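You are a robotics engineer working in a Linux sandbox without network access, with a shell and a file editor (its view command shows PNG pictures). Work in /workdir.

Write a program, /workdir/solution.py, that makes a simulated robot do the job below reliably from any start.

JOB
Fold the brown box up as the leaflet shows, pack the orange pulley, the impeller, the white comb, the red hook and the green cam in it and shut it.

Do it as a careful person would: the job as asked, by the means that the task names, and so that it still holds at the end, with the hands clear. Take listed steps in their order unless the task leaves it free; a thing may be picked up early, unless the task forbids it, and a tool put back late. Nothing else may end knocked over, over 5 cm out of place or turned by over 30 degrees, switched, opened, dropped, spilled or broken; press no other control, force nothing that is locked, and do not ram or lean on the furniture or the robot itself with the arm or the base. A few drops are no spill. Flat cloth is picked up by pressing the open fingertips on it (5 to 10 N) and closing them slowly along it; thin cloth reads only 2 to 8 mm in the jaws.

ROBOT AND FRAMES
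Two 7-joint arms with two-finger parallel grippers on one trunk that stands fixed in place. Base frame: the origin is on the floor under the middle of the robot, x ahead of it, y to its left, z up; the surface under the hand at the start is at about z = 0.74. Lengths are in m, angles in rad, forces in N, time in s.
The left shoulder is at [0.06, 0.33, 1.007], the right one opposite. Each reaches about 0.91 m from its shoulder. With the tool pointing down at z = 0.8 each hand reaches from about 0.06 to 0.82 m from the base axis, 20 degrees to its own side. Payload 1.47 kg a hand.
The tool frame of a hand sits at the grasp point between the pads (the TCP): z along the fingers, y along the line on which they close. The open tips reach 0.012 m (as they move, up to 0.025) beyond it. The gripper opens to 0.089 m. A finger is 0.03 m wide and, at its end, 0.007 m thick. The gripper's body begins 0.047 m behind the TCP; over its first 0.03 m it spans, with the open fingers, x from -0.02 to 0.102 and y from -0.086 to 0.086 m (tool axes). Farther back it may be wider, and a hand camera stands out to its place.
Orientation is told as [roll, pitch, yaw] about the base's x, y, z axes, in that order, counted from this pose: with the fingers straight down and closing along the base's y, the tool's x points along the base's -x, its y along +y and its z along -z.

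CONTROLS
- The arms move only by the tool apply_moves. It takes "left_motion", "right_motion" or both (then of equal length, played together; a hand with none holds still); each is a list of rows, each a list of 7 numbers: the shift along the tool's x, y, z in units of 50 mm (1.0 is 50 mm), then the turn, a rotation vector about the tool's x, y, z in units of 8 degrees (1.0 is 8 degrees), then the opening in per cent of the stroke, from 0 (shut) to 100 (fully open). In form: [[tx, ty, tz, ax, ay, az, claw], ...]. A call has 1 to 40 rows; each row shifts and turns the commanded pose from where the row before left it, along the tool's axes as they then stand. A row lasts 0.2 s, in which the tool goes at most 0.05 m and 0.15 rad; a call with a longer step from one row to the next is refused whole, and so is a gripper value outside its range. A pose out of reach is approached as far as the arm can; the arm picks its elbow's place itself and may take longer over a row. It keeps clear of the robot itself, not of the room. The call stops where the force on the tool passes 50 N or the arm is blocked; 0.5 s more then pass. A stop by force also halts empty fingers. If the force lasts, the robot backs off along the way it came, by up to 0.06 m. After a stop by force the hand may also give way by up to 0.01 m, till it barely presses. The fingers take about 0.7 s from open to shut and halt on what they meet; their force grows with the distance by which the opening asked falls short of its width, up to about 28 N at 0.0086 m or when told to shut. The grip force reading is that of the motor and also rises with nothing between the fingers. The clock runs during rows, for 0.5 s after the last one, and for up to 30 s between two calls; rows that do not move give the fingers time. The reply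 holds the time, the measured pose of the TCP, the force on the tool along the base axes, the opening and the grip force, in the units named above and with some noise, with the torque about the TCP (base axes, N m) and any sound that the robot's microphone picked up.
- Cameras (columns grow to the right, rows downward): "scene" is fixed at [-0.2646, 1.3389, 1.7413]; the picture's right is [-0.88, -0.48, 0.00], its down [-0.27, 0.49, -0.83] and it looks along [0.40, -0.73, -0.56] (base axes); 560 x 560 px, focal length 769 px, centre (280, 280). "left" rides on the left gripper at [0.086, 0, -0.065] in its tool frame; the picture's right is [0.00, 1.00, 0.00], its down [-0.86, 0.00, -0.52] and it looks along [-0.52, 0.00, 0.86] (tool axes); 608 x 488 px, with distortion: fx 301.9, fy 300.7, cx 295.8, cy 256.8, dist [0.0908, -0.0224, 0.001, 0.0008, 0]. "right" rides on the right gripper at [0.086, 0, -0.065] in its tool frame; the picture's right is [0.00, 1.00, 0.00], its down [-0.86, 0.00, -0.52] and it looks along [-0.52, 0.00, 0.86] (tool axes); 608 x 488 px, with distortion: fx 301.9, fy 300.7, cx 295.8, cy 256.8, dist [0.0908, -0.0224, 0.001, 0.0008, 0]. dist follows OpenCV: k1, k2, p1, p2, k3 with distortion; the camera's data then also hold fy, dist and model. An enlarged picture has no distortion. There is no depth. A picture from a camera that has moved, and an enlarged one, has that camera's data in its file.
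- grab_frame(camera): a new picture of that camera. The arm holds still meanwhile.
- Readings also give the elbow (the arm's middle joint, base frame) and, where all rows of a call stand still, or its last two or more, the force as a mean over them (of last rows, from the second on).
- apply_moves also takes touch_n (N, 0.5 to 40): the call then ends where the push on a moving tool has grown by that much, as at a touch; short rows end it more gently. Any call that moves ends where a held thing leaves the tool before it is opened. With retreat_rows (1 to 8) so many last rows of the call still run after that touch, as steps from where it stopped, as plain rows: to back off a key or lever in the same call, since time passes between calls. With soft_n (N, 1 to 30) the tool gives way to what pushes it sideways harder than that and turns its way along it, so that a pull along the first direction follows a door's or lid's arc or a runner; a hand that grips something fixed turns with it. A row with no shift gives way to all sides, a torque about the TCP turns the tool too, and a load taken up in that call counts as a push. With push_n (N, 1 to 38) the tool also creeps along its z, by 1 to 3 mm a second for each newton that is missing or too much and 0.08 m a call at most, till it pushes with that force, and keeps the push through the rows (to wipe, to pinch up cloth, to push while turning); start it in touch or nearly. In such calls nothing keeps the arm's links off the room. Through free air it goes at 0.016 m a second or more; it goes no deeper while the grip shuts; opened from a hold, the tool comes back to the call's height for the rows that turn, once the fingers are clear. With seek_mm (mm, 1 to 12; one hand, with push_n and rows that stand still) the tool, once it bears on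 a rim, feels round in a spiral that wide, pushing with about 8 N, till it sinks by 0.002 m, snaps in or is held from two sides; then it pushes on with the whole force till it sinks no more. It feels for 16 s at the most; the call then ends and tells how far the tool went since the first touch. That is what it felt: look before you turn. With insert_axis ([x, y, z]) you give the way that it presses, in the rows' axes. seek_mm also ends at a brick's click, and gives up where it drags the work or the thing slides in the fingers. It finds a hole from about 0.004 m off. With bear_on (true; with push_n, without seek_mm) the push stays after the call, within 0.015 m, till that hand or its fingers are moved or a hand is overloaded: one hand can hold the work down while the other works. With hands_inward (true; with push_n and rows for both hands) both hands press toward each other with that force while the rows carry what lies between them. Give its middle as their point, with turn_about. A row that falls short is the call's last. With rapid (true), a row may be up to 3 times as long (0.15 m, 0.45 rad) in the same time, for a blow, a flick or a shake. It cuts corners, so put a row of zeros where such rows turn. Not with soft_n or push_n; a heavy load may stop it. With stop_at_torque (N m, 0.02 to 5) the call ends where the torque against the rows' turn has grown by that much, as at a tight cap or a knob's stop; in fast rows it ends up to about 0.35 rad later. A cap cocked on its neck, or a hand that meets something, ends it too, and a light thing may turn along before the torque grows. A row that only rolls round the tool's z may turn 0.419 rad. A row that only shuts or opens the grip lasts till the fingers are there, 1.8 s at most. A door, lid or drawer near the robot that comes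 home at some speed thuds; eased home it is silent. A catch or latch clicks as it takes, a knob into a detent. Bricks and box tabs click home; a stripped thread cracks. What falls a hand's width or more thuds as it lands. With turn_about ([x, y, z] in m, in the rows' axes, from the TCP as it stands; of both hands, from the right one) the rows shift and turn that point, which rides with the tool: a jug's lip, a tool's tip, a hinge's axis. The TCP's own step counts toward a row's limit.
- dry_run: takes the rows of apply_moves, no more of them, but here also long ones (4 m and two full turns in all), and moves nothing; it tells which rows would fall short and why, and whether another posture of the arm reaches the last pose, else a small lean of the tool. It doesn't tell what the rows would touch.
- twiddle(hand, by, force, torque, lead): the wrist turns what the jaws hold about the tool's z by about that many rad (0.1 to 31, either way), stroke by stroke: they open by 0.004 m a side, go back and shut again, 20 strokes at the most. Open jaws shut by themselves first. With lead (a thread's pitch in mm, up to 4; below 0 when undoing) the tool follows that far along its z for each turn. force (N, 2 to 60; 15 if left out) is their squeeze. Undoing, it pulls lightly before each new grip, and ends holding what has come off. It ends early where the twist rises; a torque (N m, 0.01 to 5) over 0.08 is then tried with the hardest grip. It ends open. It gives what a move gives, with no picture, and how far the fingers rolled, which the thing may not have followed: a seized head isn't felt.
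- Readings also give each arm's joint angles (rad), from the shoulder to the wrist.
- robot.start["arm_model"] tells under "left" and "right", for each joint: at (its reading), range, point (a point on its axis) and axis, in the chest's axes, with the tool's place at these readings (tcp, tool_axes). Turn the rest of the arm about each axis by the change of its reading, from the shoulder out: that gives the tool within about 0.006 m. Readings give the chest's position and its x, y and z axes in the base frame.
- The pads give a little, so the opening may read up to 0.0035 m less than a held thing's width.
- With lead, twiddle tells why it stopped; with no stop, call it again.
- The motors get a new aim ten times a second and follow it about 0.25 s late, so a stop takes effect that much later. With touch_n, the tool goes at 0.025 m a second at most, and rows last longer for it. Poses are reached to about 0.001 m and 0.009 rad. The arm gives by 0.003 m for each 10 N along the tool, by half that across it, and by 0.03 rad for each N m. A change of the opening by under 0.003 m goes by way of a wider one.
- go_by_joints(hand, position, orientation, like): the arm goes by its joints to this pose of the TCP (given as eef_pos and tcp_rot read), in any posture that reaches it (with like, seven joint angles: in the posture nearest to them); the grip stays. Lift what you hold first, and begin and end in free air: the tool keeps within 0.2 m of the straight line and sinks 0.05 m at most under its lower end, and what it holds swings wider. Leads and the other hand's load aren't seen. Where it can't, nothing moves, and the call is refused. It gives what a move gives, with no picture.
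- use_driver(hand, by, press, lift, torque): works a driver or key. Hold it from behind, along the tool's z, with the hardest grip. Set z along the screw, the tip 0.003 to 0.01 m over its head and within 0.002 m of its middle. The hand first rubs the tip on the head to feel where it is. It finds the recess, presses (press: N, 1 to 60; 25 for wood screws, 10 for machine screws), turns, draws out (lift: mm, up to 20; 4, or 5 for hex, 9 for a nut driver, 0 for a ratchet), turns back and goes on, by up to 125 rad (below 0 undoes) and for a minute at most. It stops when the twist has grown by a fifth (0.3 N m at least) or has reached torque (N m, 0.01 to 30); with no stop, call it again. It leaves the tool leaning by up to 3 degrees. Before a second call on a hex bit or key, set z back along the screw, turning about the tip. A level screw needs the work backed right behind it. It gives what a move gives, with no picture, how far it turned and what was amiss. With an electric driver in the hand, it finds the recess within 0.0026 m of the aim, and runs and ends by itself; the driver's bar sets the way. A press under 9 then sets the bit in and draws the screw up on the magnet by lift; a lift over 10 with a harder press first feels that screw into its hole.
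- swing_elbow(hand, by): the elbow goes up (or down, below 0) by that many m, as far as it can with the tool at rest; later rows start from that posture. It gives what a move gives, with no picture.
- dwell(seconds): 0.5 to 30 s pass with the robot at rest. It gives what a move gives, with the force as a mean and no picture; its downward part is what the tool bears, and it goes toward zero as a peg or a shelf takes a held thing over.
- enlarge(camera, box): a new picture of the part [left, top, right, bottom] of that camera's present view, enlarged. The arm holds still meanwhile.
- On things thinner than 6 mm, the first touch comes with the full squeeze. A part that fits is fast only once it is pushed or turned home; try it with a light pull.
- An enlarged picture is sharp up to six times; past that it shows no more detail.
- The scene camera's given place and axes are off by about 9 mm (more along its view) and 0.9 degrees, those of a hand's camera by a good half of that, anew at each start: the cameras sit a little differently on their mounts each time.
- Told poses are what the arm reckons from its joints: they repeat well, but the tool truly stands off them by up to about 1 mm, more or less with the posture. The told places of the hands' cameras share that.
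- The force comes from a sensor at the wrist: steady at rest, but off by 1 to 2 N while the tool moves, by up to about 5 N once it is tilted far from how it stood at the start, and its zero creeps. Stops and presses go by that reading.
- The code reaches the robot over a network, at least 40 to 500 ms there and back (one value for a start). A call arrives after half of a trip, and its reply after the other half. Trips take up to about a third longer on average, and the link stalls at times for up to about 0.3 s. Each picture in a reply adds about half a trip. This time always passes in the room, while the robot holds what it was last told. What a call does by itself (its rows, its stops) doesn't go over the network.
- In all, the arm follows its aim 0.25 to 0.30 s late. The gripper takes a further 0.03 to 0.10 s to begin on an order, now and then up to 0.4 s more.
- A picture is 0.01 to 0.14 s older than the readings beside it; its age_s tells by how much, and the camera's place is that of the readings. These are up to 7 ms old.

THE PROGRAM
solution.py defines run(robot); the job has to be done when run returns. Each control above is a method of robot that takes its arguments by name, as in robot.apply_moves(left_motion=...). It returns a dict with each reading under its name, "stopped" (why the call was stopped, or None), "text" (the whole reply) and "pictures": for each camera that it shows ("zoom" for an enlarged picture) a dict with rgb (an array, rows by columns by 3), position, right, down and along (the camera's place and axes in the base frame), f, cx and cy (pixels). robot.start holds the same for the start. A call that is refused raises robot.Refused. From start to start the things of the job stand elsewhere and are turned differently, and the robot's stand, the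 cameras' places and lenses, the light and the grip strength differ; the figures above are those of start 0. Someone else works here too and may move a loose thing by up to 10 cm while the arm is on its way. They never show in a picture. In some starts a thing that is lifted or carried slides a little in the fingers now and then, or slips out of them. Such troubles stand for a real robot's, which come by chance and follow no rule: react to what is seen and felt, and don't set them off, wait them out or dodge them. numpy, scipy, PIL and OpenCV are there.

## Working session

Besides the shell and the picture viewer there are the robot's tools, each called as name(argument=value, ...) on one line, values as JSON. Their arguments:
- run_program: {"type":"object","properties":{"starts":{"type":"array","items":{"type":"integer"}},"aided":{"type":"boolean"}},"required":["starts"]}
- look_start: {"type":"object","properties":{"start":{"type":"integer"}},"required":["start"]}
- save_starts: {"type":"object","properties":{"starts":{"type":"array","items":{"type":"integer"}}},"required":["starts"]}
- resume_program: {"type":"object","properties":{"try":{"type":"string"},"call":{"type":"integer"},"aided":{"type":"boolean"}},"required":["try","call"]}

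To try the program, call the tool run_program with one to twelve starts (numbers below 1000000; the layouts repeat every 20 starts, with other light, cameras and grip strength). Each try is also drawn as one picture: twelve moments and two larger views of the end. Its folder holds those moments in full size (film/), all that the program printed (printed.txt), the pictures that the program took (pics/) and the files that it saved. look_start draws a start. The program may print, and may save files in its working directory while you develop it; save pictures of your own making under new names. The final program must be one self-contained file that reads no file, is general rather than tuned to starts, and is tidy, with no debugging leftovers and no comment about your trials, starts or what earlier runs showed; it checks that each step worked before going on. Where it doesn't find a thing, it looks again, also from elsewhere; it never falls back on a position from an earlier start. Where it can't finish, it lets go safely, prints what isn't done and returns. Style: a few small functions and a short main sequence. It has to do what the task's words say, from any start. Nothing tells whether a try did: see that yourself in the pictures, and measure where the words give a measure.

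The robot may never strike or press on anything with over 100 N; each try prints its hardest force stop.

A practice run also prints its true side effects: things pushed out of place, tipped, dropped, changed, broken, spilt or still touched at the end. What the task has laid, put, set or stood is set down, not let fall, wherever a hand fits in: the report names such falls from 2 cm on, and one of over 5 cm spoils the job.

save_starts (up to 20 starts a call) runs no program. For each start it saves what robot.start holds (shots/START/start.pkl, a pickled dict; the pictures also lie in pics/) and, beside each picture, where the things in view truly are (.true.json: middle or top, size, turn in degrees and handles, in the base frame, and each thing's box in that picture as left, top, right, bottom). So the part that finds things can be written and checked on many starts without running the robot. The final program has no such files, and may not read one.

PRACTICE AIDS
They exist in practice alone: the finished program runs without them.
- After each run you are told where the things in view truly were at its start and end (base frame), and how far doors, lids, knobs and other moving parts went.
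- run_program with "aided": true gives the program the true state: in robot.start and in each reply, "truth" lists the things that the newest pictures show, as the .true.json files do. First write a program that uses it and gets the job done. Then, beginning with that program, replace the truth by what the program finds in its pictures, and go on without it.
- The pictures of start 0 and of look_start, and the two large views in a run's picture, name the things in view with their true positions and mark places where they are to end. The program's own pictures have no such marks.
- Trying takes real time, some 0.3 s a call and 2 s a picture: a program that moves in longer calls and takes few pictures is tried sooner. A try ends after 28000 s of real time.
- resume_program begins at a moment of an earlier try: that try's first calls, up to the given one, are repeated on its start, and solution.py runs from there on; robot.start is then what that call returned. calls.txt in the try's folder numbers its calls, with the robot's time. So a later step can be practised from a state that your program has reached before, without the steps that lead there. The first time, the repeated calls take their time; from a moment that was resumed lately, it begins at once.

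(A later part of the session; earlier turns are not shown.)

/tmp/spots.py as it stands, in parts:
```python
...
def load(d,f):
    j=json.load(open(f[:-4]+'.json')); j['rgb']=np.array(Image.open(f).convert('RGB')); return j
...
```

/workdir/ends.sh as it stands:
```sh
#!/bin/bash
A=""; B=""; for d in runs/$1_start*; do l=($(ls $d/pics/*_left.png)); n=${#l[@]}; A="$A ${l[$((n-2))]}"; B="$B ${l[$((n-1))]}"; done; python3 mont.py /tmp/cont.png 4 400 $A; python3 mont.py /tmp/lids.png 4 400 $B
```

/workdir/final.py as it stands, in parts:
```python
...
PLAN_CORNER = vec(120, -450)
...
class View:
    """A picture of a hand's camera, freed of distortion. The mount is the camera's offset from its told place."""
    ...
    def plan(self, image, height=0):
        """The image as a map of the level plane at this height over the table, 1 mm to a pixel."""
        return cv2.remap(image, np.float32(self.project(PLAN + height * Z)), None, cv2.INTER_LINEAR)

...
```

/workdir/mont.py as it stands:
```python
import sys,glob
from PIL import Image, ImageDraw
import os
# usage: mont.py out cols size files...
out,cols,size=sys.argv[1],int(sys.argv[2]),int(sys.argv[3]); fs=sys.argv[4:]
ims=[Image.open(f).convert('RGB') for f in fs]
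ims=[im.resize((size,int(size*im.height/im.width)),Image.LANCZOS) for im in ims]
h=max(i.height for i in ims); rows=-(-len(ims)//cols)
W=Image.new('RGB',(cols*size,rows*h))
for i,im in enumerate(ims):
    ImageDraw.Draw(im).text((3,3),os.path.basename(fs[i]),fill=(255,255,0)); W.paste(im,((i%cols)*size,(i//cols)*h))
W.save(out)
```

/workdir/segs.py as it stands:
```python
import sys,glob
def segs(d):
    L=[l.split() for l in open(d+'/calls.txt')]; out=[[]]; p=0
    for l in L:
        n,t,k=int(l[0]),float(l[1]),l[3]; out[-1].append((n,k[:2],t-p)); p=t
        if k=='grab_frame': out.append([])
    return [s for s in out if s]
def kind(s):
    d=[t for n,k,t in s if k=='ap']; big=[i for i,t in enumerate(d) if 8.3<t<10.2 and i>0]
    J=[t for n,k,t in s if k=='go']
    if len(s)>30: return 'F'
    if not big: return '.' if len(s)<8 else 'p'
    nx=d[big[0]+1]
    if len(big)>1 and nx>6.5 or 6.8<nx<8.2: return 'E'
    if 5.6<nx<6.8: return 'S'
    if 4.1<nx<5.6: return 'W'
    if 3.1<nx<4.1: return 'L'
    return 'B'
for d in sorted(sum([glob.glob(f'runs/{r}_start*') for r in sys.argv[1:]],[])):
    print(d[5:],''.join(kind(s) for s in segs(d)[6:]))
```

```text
truly, at the start (base frame, m): brown box middle [0.469, 0.123, 0.741], turned 17.0 degrees; orange pulley middle [0.507, -0.147, 0.748], turned -121.0 degrees; brown box inside top [0.468, 0.124, 0.743], turned 17.0 degrees; impeller middle [0.589, -0.108, 0.748], turned -148.0 degrees; white comb middle [0.763, -0.142, 0.748], turned -146.0 degrees; red hook middle [0.693, -0.047, 0.748], turned 158.0 degrees; green cam middle [0.727, 0.042, 0.748], turned 86.0 degrees; yellow lead middle [0.474, -0.25, 0.743]; brown box back wall middle [0.437, 0.226, 0.741], turned to -0.0 degrees (shut 90.0, open 0.0);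 brown box inner wall middle [0.519, -0.037, 0.741], turned to -0.0 degrees (shut 90.0, open 0.0); brown box left front ear middle [0.393, -0.013, 0.741], turned to -0.0 degrees (shut 90.0, open 0.0); yellow plug middle [0.584, -0.226, 0.745], turned -90.0 degrees; brown box left back ear middle [0.329, 0.192, 0.741], turned to 0.0 degrees (shut 90.0, open 0.0); brown box wall top middle [0.51, -0.009, 0.741], turned to -0.0 degrees (shut 90.0, open 0.0); brown box lid middle [0.406, 0.324, 0.741], turned to -0.0 degrees (shut 90.0, open 0.0); yellow plug middle [0.584, -0.274, 0.745], turned -90.0 degrees
truly, at the end (base frame, m): brown box back wall middle [0.507, 0.141, 0.768], turned to 90.0 degrees (shut 90.0, open 0.0); brown box wall top middle [0.507, -0.019, 0.795], turned to 81.8 degrees (shut 90.0, open 0.0); brown box lid middle [0.507, 0.065, 0.791], turned to 92.5 degrees (shut 90.0, open 0.0); brown box front wall middle [0.507, -0.022, 0.768], turned to 89.5 degrees (shut 90.0, open 0.0); brown box inner wall middle [0.507, -0.015, 0.769], turned to 97.3 degrees (shut 90.0, open 0.0); yellow plug middle [0.584, -0.226, 0.745], turned -90.0 degrees; yellow lead middle [0.474, -0.25, 0.743]; brown box left lid wing middle [0.426, 0.062, 0.771], turned to 94.8 degrees (shut 90.0, open 0.0); brown box right lid wing middle [0.586, 0.062, 0.771], turned to 96.3 degrees (shut 90.0, open 0.0); brown box left side middle [0.42, 0.06, 0.768], turned to 89.5 degrees (shut 90.0, open 0.0); brown box right side middle [0.593, 0.06, 0.768], turned to 89.5 degrees (shut 90.0, open 0.0); yellow plug middle [0.584, -0.274, 0.745], turned -90.0 degrees; red plug middle [0.584, -0.341, 0.745], turned -90.0 degrees; red lead middle [0.475, -0.365, 0.743]; red plug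 middle [0.584, -0.389, 0.745], turned -90.0 degrees; box leaflet middle [0.878, 0.262, 0.873], turned -87.0 degrees
truly, parts that move: brown box back wall turns from 90 (shut) to 0 (open) degrees: -0 at the start, -1.3 to 90.7 on the way, 90 at the end; brown box inner wall turns from 90 (shut) to 0 (open) degrees: -0 at the start, -0 to 109.4 on the way, 97.3 at the end; brown box left front ear turns from 90 (shut) to 0 (open) degrees: -0 at the start, -27.1 to 154.9 on the way, 89.6 at the end; brown box left back ear turns from 90 (shut) to 0 (open) degrees: 0 at the start, -27 to 153.9 on the way, 89.6 at the end; brown box wall top turns from 90 (shut) to 0 (open) degrees: -0 at the start, -0.2 to 97.6 on the way, 81.8 at the end; brown box lid turns from 90 (shut) to 0 (open) degrees: -0 at the start, -0.4 to 92.5 on the way, 92.5 at the end; brown box left side turns from 90 (shut) to 0 (open) degrees: -0 at the start, -0 to 146.1 on the way, 89.5 at the end; brown box left lid wing turns from 90 (shut) to 0 (open) degrees: 0 at the start, 0 to 163.4 on the way, 94.8 at the end
The box is folded, packed and shut.

start 717: the program ran to its end; ended at 948 s after 374 calls; force stops 0; side effects: none; picture: runs/120_start717/film.png
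truly, at the start (base frame, m): brown box middle [0.333, 0.153, 0.741], turned 7.0 degrees; orange pulley middle [0.263, -0.148, 0.748], turned -100.0 degrees; brown box inside top [0.333, 0.154, 0.743], turned 7.0 degrees; impeller middle [0.36, -0.155, 0.748], turned -105.0 degrees; white comb middle [0.594, -0.063, 0.748], turned 89.0 degrees; red hook middle [0.526, -0.02, 0.748], turned -10.0 degrees; green cam middle [0.589, 0.069, 0.748], turned -61.0 degrees; box leaflet middle [0.759, 0.229, 0.873], turned -85.0 degrees; brown box right side middle [0.446, 0.167, 0.741], turned to -0.0 degrees (shut 90.0, open 0.0); brown box right back ear middle [0.432, 0.273, 0.741], turned to 0.0 degrees (shut 90.0, open 0.0); yellow plug middle [0.434, -0.226, 0.745], turned -90.0 degrees; yellow plug middle [0.434, -0.274, 0.745], turned -90.0 degrees; yellow lead middle [0.324, -0.25, 0.743]; brown box right front ear middle [0.459, 0.06, 0.741], turned to -0.0 degrees (shut 90.0, open 0.0); red plug middle [0.434, -0.341, 0.745], turned -90.0 degrees; red plug middle [0.434, -0.389, 0.745], turned -90.0 degrees
truly, at the end (base frame, m): brown box middle [0.378, 0.114, 0.741], turned 0.0 degrees; brown box back wall middle [0.379, 0.195, 0.768], turned to 89.9 degrees (shut 90.0, open 0.0); brown box wall top middle [0.378, 0.035, 0.795], turned to 83.4 degrees (shut 90.0, open 0.0); brown box lid middle [0.378, 0.119, 0.791], turned to 92.6 degrees (shut 90.0, open 0.0); brown box front wall middle [0.378, 0.032, 0.768], turned to 89.5 degrees (shut 90.0, open 0.0); brown box inner wall middle [0.378, 0.039, 0.769], turned to 95.7 degrees (shut 90.0, open 0.0); brown box left lid wing middle [0.299, 0.117, 0.771], turned to 95.8 degrees (shut 90.0, open 0.0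); brown box right lid wing middle [0.459, 0.116, 0.771], turned to 95.4 degrees (shut 90.0, open 0.0); brown box left side middle [0.292, 0.114, 0.768], turned to 89.5 degrees (shut 90.0, open 0.0); brown box right side middle [0.465, 0.113, 0.768], turned to 89.5 degrees (shut 90.0, open 0.0); yellow plug middle [0.434, -0.226, 0.745], turned -90.0 degrees; yellow lead middle [0.324, -0.25, 0.743]; yellow plug middle [0.434, -0.274, 0.745], turned -90.0 degrees; red lead middle [0.325, -0.365, 0.743]; box leaflet middle [0.759, 0.229, 0.873], turned -85.0 degrees
truly, parts that move: brown box right side turns from 90 (shut) to 0 (open) degrees: -0 at the start, -0 to 144.5 on the way, 89.5 at the end; brown box right back ear turns from 90 (shut) to 0 (open) degrees: 0 at the start, -22.6 to 152.2 on the way, 89.6 at the end; brown box right front ear turns from 90 (shut) to 0 (open) degrees: -0 at the start, -22.7 to 150.9 on the way, 89.6 at the end; brown box inner wall turns from 90 (shut) to 0 (open) degrees: -0 at the start, -0 to 107.5 on the way, 95.7 at the end; brown box back wall turns from 90 (shut) to 0 (open) degrees: -0 at the start, -1.1 to 91 on the way, 89.9 at the end; brown box front wall turns from 90 (shut) to 0 (open) degrees: -0 at the start, -0 to 91 on the way, 89.5 at the end; brown box right lid wing turns from 90 (shut) to 0 (open) degrees: 0 at the start, 0 to 164.1 on the way, 95.4 at the end; brown box wall top turns from 90 (shut) to 0 (open) degrees: -0 at the start, -0.3 to 97.5 on the way, 83.4 at the end
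The box is folded, packed and shut.

start 729: the program ran to its end; ended at 807 s after 361 calls; force stops 0; side effects: none; picture: runs/120_start729/film.png
truly, at the start (base frame, m): brown box middle [0.364, 0.045, 0.741], turned -5.0 degrees; orange pulley middle [0.537, -0.132, 0.748], turned 78.0 degrees; brown box inside top [0.364, 0.047, 0.743], turned -5.0 degrees; impeller middle [0.509, -0.207, 0.748], turned 32.0 degrees; white comb middle [0.393, -0.231, 0.748], turned -35.0 degrees; red hook middle [0.565, -0.004, 0.748], turned -126.0 degrees; green cam middle [0.554, 0.135, 0.748], turned -127.0 degrees; brown box right back ear middle [0.486, 0.142, 0.741], turned to 0.0 degrees (shut 90.0, open 0.0); brown box back wall middle [0.374, 0.153, 0.741], turned to -0.0 degrees (shut 90.0, open 0.0); brown box right side middle [0.477, 0.035, 0.741], turned to -0.0 degrees (shut 90.0, open 0.0); brown box right lid wing middle [0.486, 0.25, 0.741], turned to 0.0 degrees (shut 90.0, open 0.0); brown box lid middle [0.383, 0.256, 0.741], turned to 0.0 degrees (shut 90.0, open 0.0); yellow lead middle [0.374, -0.3, 0.743]; brown box left back ear middle [0.261, 0.162, 0.741], turned to 0.0 degrees (shut 90.0, open 0.0); yellow plug middle [0.484, -0.276, 0.745], turned -90.0 degrees; brown box right front ear middle [0.467, -0.072, 0.741], turned to -0.0 degrees (shut 90.0, open 0.0)
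truly, at the end (base frame, m): brown box wall top middle [0.409, -0.029, 0.795], turned to 82.0 degrees (shut 90.0, open 0.0); brown box back wall middle [0.408, 0.131, 0.768], turned to 89.6 degrees (shut 90.0, open 0.0); brown box lid middle [0.409, 0.055, 0.791], turned to 92.8 degrees (shut 90.0, open 0.0); brown box front wall middle [0.409, -0.033, 0.768], turned to 89.5 degrees (shut 90.0, open 0.0); brown box inner wall middle [0.409, -0.025, 0.769], turned to 97.2 degrees (shut 90.0, open 0.0); brown box left lid wing middle [0.329, 0.051, 0.771], turned to 95.8 degrees (shut 90.0, open 0.0); brown box right lid wing middle [0.489, 0.053, 0.771], turned to 94.4 degrees (shut 90.0, open 0.0); yellow plug middle [0.484, -0.276, 0.745], turned -90.0 degrees; brown box left side middle [0.322, 0.049, 0.768], turned to 89.5 degrees (shut 90.0, open 0.0); brown box right side middle [0.495, 0.05, 0.768], turned to 89.5 degrees (shut 90.0, open 0.0); yellow lead middle [0.374, -0.3, 0.743]; yellow plug middle [0.484, -0.324, 0.745], turned -90.0 degrees; red plug middle [0.484, -0.391, 0.745], turned -90.0 degrees; red lead middle [0.375, -0.415, 0.743]; box leaflet middle [0.781, 0.197, 0.873], turned -89.0 degrees
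truly, parts that move: brown box right back ear turns from 90 (shut) to 0 (open) degrees: 0 at the start, -21.9 to 153.9 on the way, 89.6 at the end; brown box back wall turns from 90 (shut) to 0 (open) degrees: -0 at the start, -0.9 to 91 on the way, 89.6 at the end; brown box right side turns from 90 (shut) to 0 (open) degrees: -0 at the start, -0 to 144.3 on the way, 89.5 at the end; brown box right lid wing turns from 90 (shut) to 0 (open) degrees: 0 at the start, 0 to 163.2 on the way, 94.4 at the end; brown box lid turns from 90 (shut) to 0 (open) degrees: 0 at the start, -0.3 to 92.8 on the way, 92.8 at the end; brown box left back ear turns from 90 (shut) to 0 (open) degrees: 0 at the start, -25.8 to 156.6 on the way, 89.6 at the end; brown box right front ear turns from 90 (shut) to 0 (open) degrees: -0 at the start, -22 to 151.5 on the way, 89.6 at the end; brown box inner wall turns from 90 (shut) to 0 (open) degrees: -0 at the start, -0 to 108.9 on the way, 97.2 at the end
The box is folded, packed and shut.
```

```bash
cd /workdir && ./ends.sh 120; python3 segs.py 120; for s in 705 706 709 707 703 717; do echo $s $(ls runs/120_start$s/pics | grep png | tail -n +16 | sed 's/.png//' | tr '\n' ' '); done
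```

```text
120_start700 ESSEEFpBWWWp.p.p.p.p.p.p
120_start701 BSSEEFpBWWLp.p.p.p.p.p.p
120_start703 EpSSEEFpBWWLp.p.p.p.p.p.p
120_start704 ESSEEFpBWWLp.p.p.p.p.p.p
120_start705 ESSEEFpBWWLp.p.p.p.p.p...p.p
120_start706 ESSEEFpBWWLp.p.p.p.p.p...p.p
120_start707 ESSEEFFpBWWLp.p.p.p.p.p.p
120_start709 ESSEEFpBWWLp.p.p.p.p.p..p.p
120_start711 SSSEEFpBWWLp.p.p.p.p.p.p
120_start716 ESSEEFpBWWWp.p.p.p.p.p.p
120_start717 LSSEEFpBWWLpp.p.p.p.p.p.p
120_start729 ESSEEFpBWWLp.p.p.p.p.p.p
705 191_left 211_left 231_left 252_left 272_left 282_left 288_right 304_left 310_right 326_left 332_right 343_left 350_right 366_left 372_right 387_left 392_left 399_right 405_right 420_left 426_left 445_left
706 192_left 212_left 232_left 252_left 271_left 281_left 287_right 303_left 309_right 325_left 331_right 343_left 349_right 365_left 371_right 386_left 392_left 398_right 404_right 420_left 425_left 443_left
709 190_left 209_left 229_left 249_left 269_left 279_left 285_right 301_left 307_right 323_left 329_right 340_left 347_left 362_left 369_right 384_left 389_left 396_right 411_left 416_left 435_left
707 220_left 231_left 250_left 270_left 289_left 308_left 318_left 324_right 340_left 346_right 362_left 368_right 384_left 390_right 406_left 412_right 427_left 433_left 452_left
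703 198_left 208_left 227_left 247_left 266_left 286_left 295_left 302_right 317_left 324_right 339_left 345_right 361_left 367_left 383_left 389_right 405_left 410_left 428_left
717 191_left 212_left 232_left 252_left 272_left 282_left 292_left 299_right 314_left 321_right 337_left 343_right 358_left 365_right 380_left 387_right 402_left 407_left 427_left
```

View /tmp/cont.png

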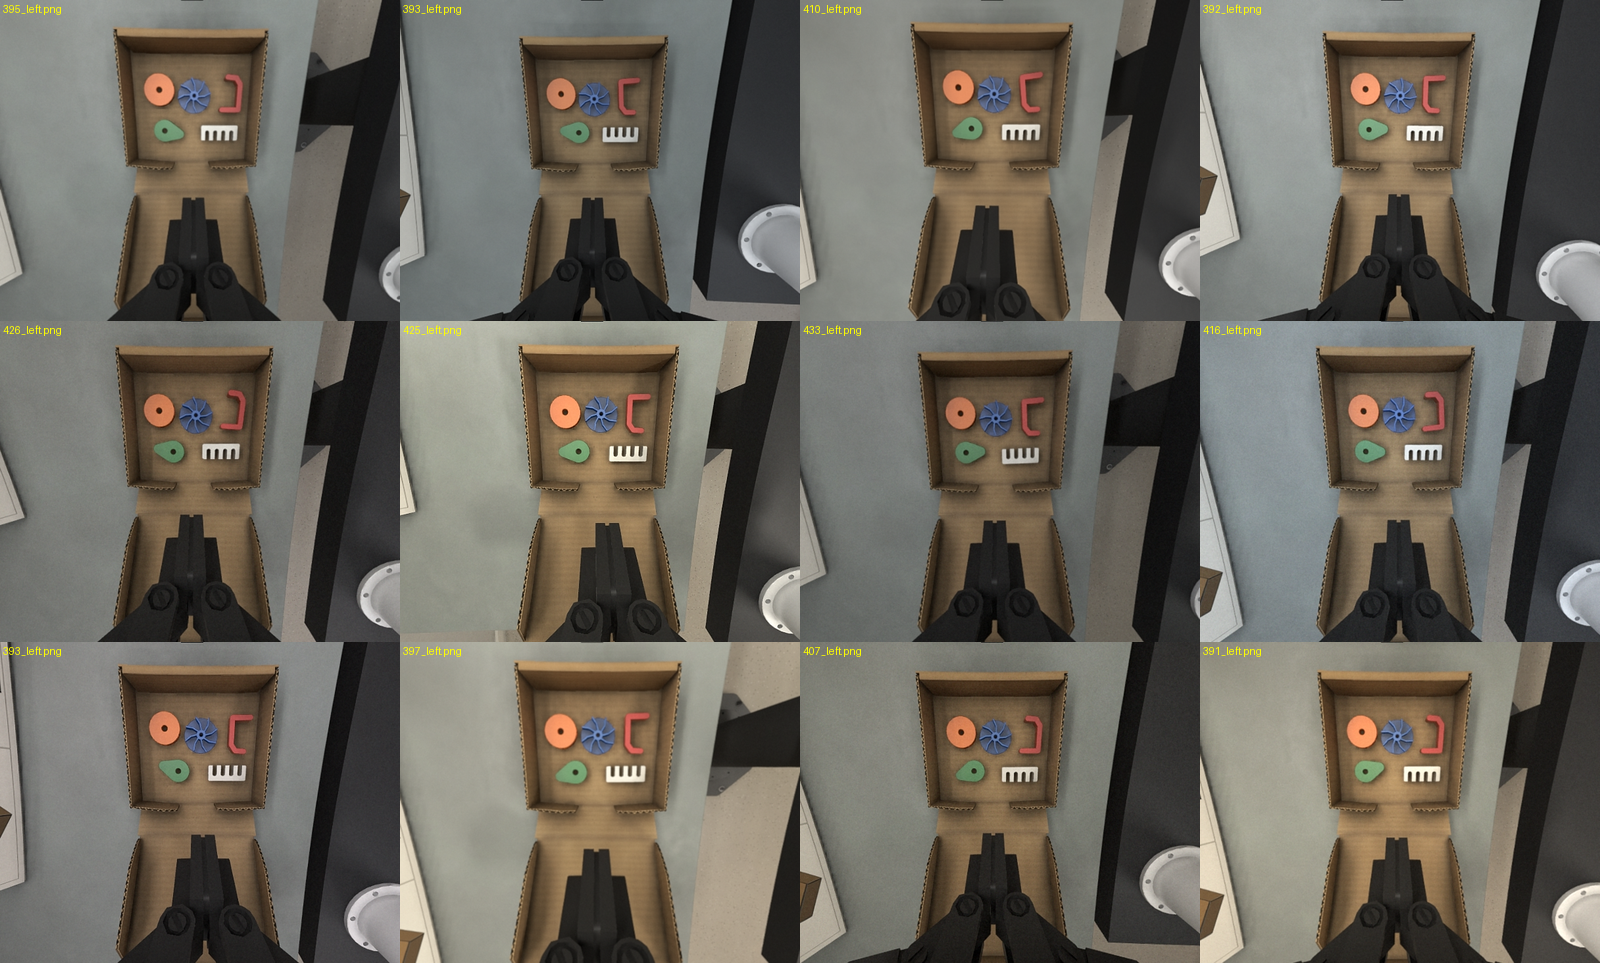

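View /tmp/lids.png

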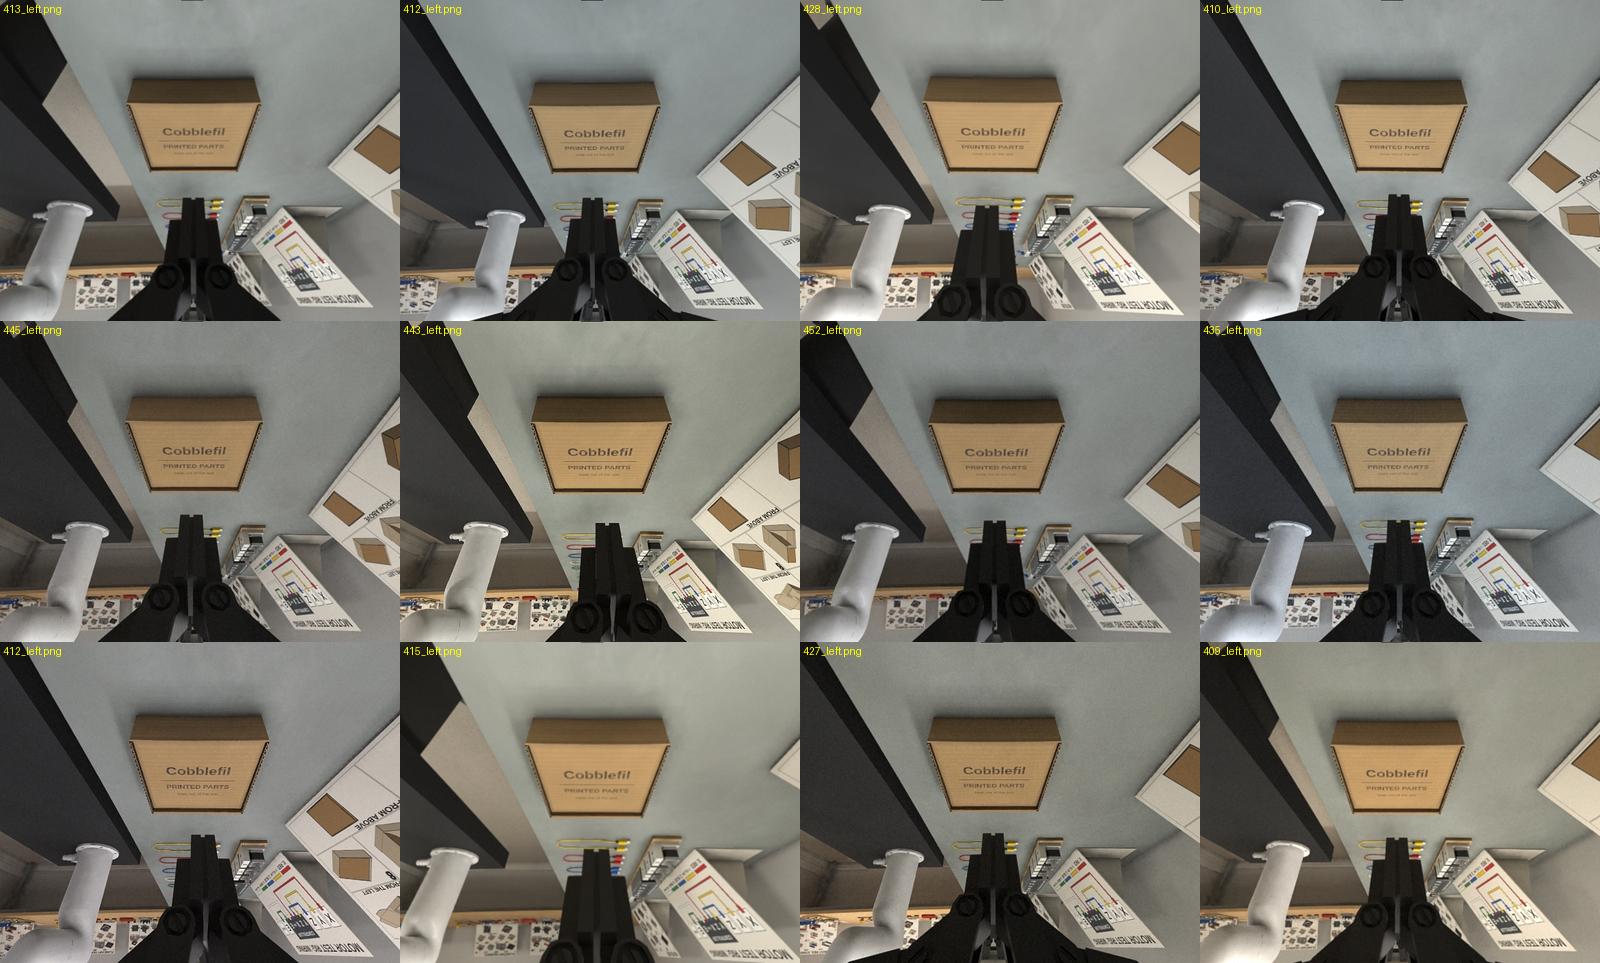

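```bash
cd /workdir && ls runs/120_start707/pics | grep png | sed -n 10,17p | tr '\n' ' '; python3 - <<'E'
from PIL import Image,ImageDraw
import glob,json
import numpy as np,sys,os
sys.path.insert(0,'.')
from steps import *
R='runs/120_start%d/pics/%s.png'
p707=[os.path.basename(f)[:-4] for f in sorted(glob.glob('runs/120_start707/pics/*.png'))]
k=p707.index('220_left')
rows=[(705,['332_right','399_right']),(706,['331_right','398_right']),(709,['329_right','396_right']),(707,p707[k-2:k])]
m=Image.new('RGB',(4*456,2*366))
for i,(s,ns) in enumerate(rows):
    for j,n in enumerate(ns):
        im=Image.open(R%(s,n)).convert('RGB')
        if s!=707:
            sh=json.load(open((R%(s,n))[:-4]+'.json')); sh['rgb']=np.array(im); v=View(sh,np.zeros(6))
            hsv=cv2.cvtColor(v.plan(v.rgb,16).astype(np.uint8),cv2.COLOR_RGB2HSV)
            mask=((hsv[...,0]>5)&(hsv[...,0]<13)&(hsv[...,1]>120)&(hsv[...,2]>170)).astype(np.uint8)
            c,l,st,ce=cv2.connectedComponentsWithStats(mask)
            print(s,n,[(np.round(ce[q][::-1]+PLAN_CORNER),st[q,4]) for q in range(1,c) if 700<st[q,4]<2000])
        im=im.resize((456,366)); ImageDraw.Draw(im).text((3,3),f'{s} {n}',fill='yellow'); m.paste(im,(i*456,j*366))
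m.save('/tmp/miss.png')
E
```

```text
045_left.png 069_left.png 093_left.png 117_left.png 138_left.png 184_left.png 220_left.png 231_left.png 705 332_right [(array([ 292., -266.]), np.int32(1323))]
705 399_right [(array([ 359., -220.]), np.int32(1309))]
706 331_right [(array([ 480., -297.]), np.int32(1320))]
706 398_right [(array([ 568., -261.]), np.int32(1401))]
709 329_right [(array([ 539., -128.]), np.int32(1216))]
709 396_right [(array([526., -63.]), np.int32(1191))]
```

View /tmp/miss.png

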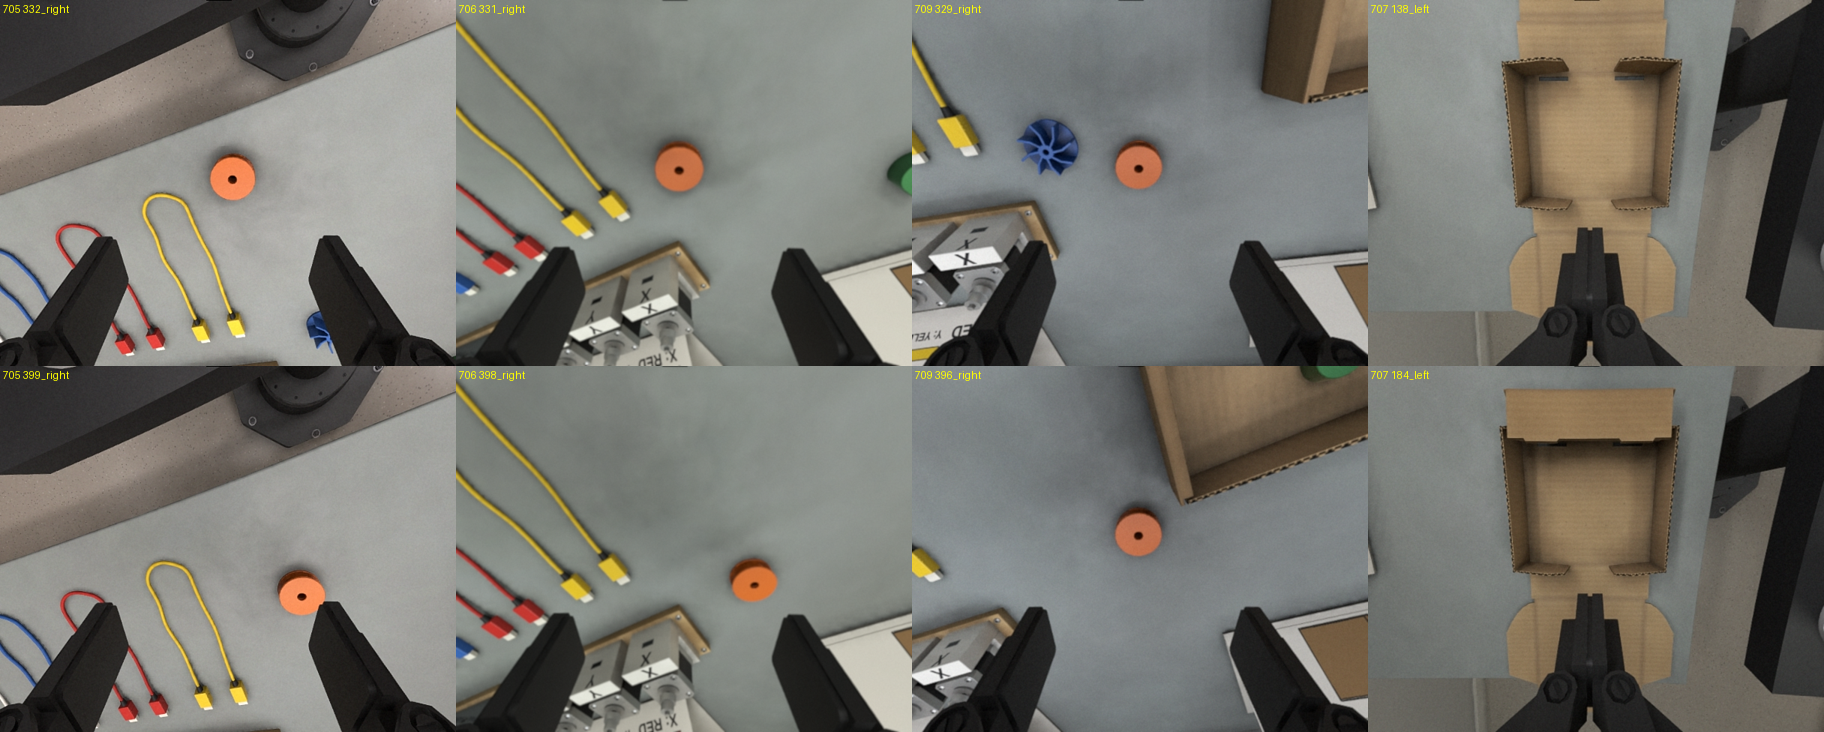

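```bash
cd /workdir && cmp solution.py old/final_120.py && cmp solution.py runs/120_start700/solution.py && echo "same as the tested file"; python3 -m py_compile solution.py && grep -nE "^(import|from) " solution.py; grep -nE "open\(|pickle|truth|#|sys\.path|start[0-9]" solution.py; grep -n "print(" solution.py
```

```text
same as the tested file
6:import re
7:from collections import namedtuple
8:from contextlib import suppress
10:import cv2
11:import numpy as np
12:from scipy.ndimage import map_coordinates
13:from scipy.optimize import least_squares
14:from scipy.spatial.transform import Rotation
408:def footprint(view, colours, part, floor=0):
488:            for spot in find_part(footprint(view, colours, part) & table, clutter, part)[:1]:
498:            u, v, _ = self.arms.to_box(PLAN[footprint(view, colours, part, 3)]).T
987:        print("Snag:", trouble)
1004:            print("Not done:", "; ".join(job for job, *_ in STEPS[number:]))
1006:    print("The box is folded, packed and shut.")
```

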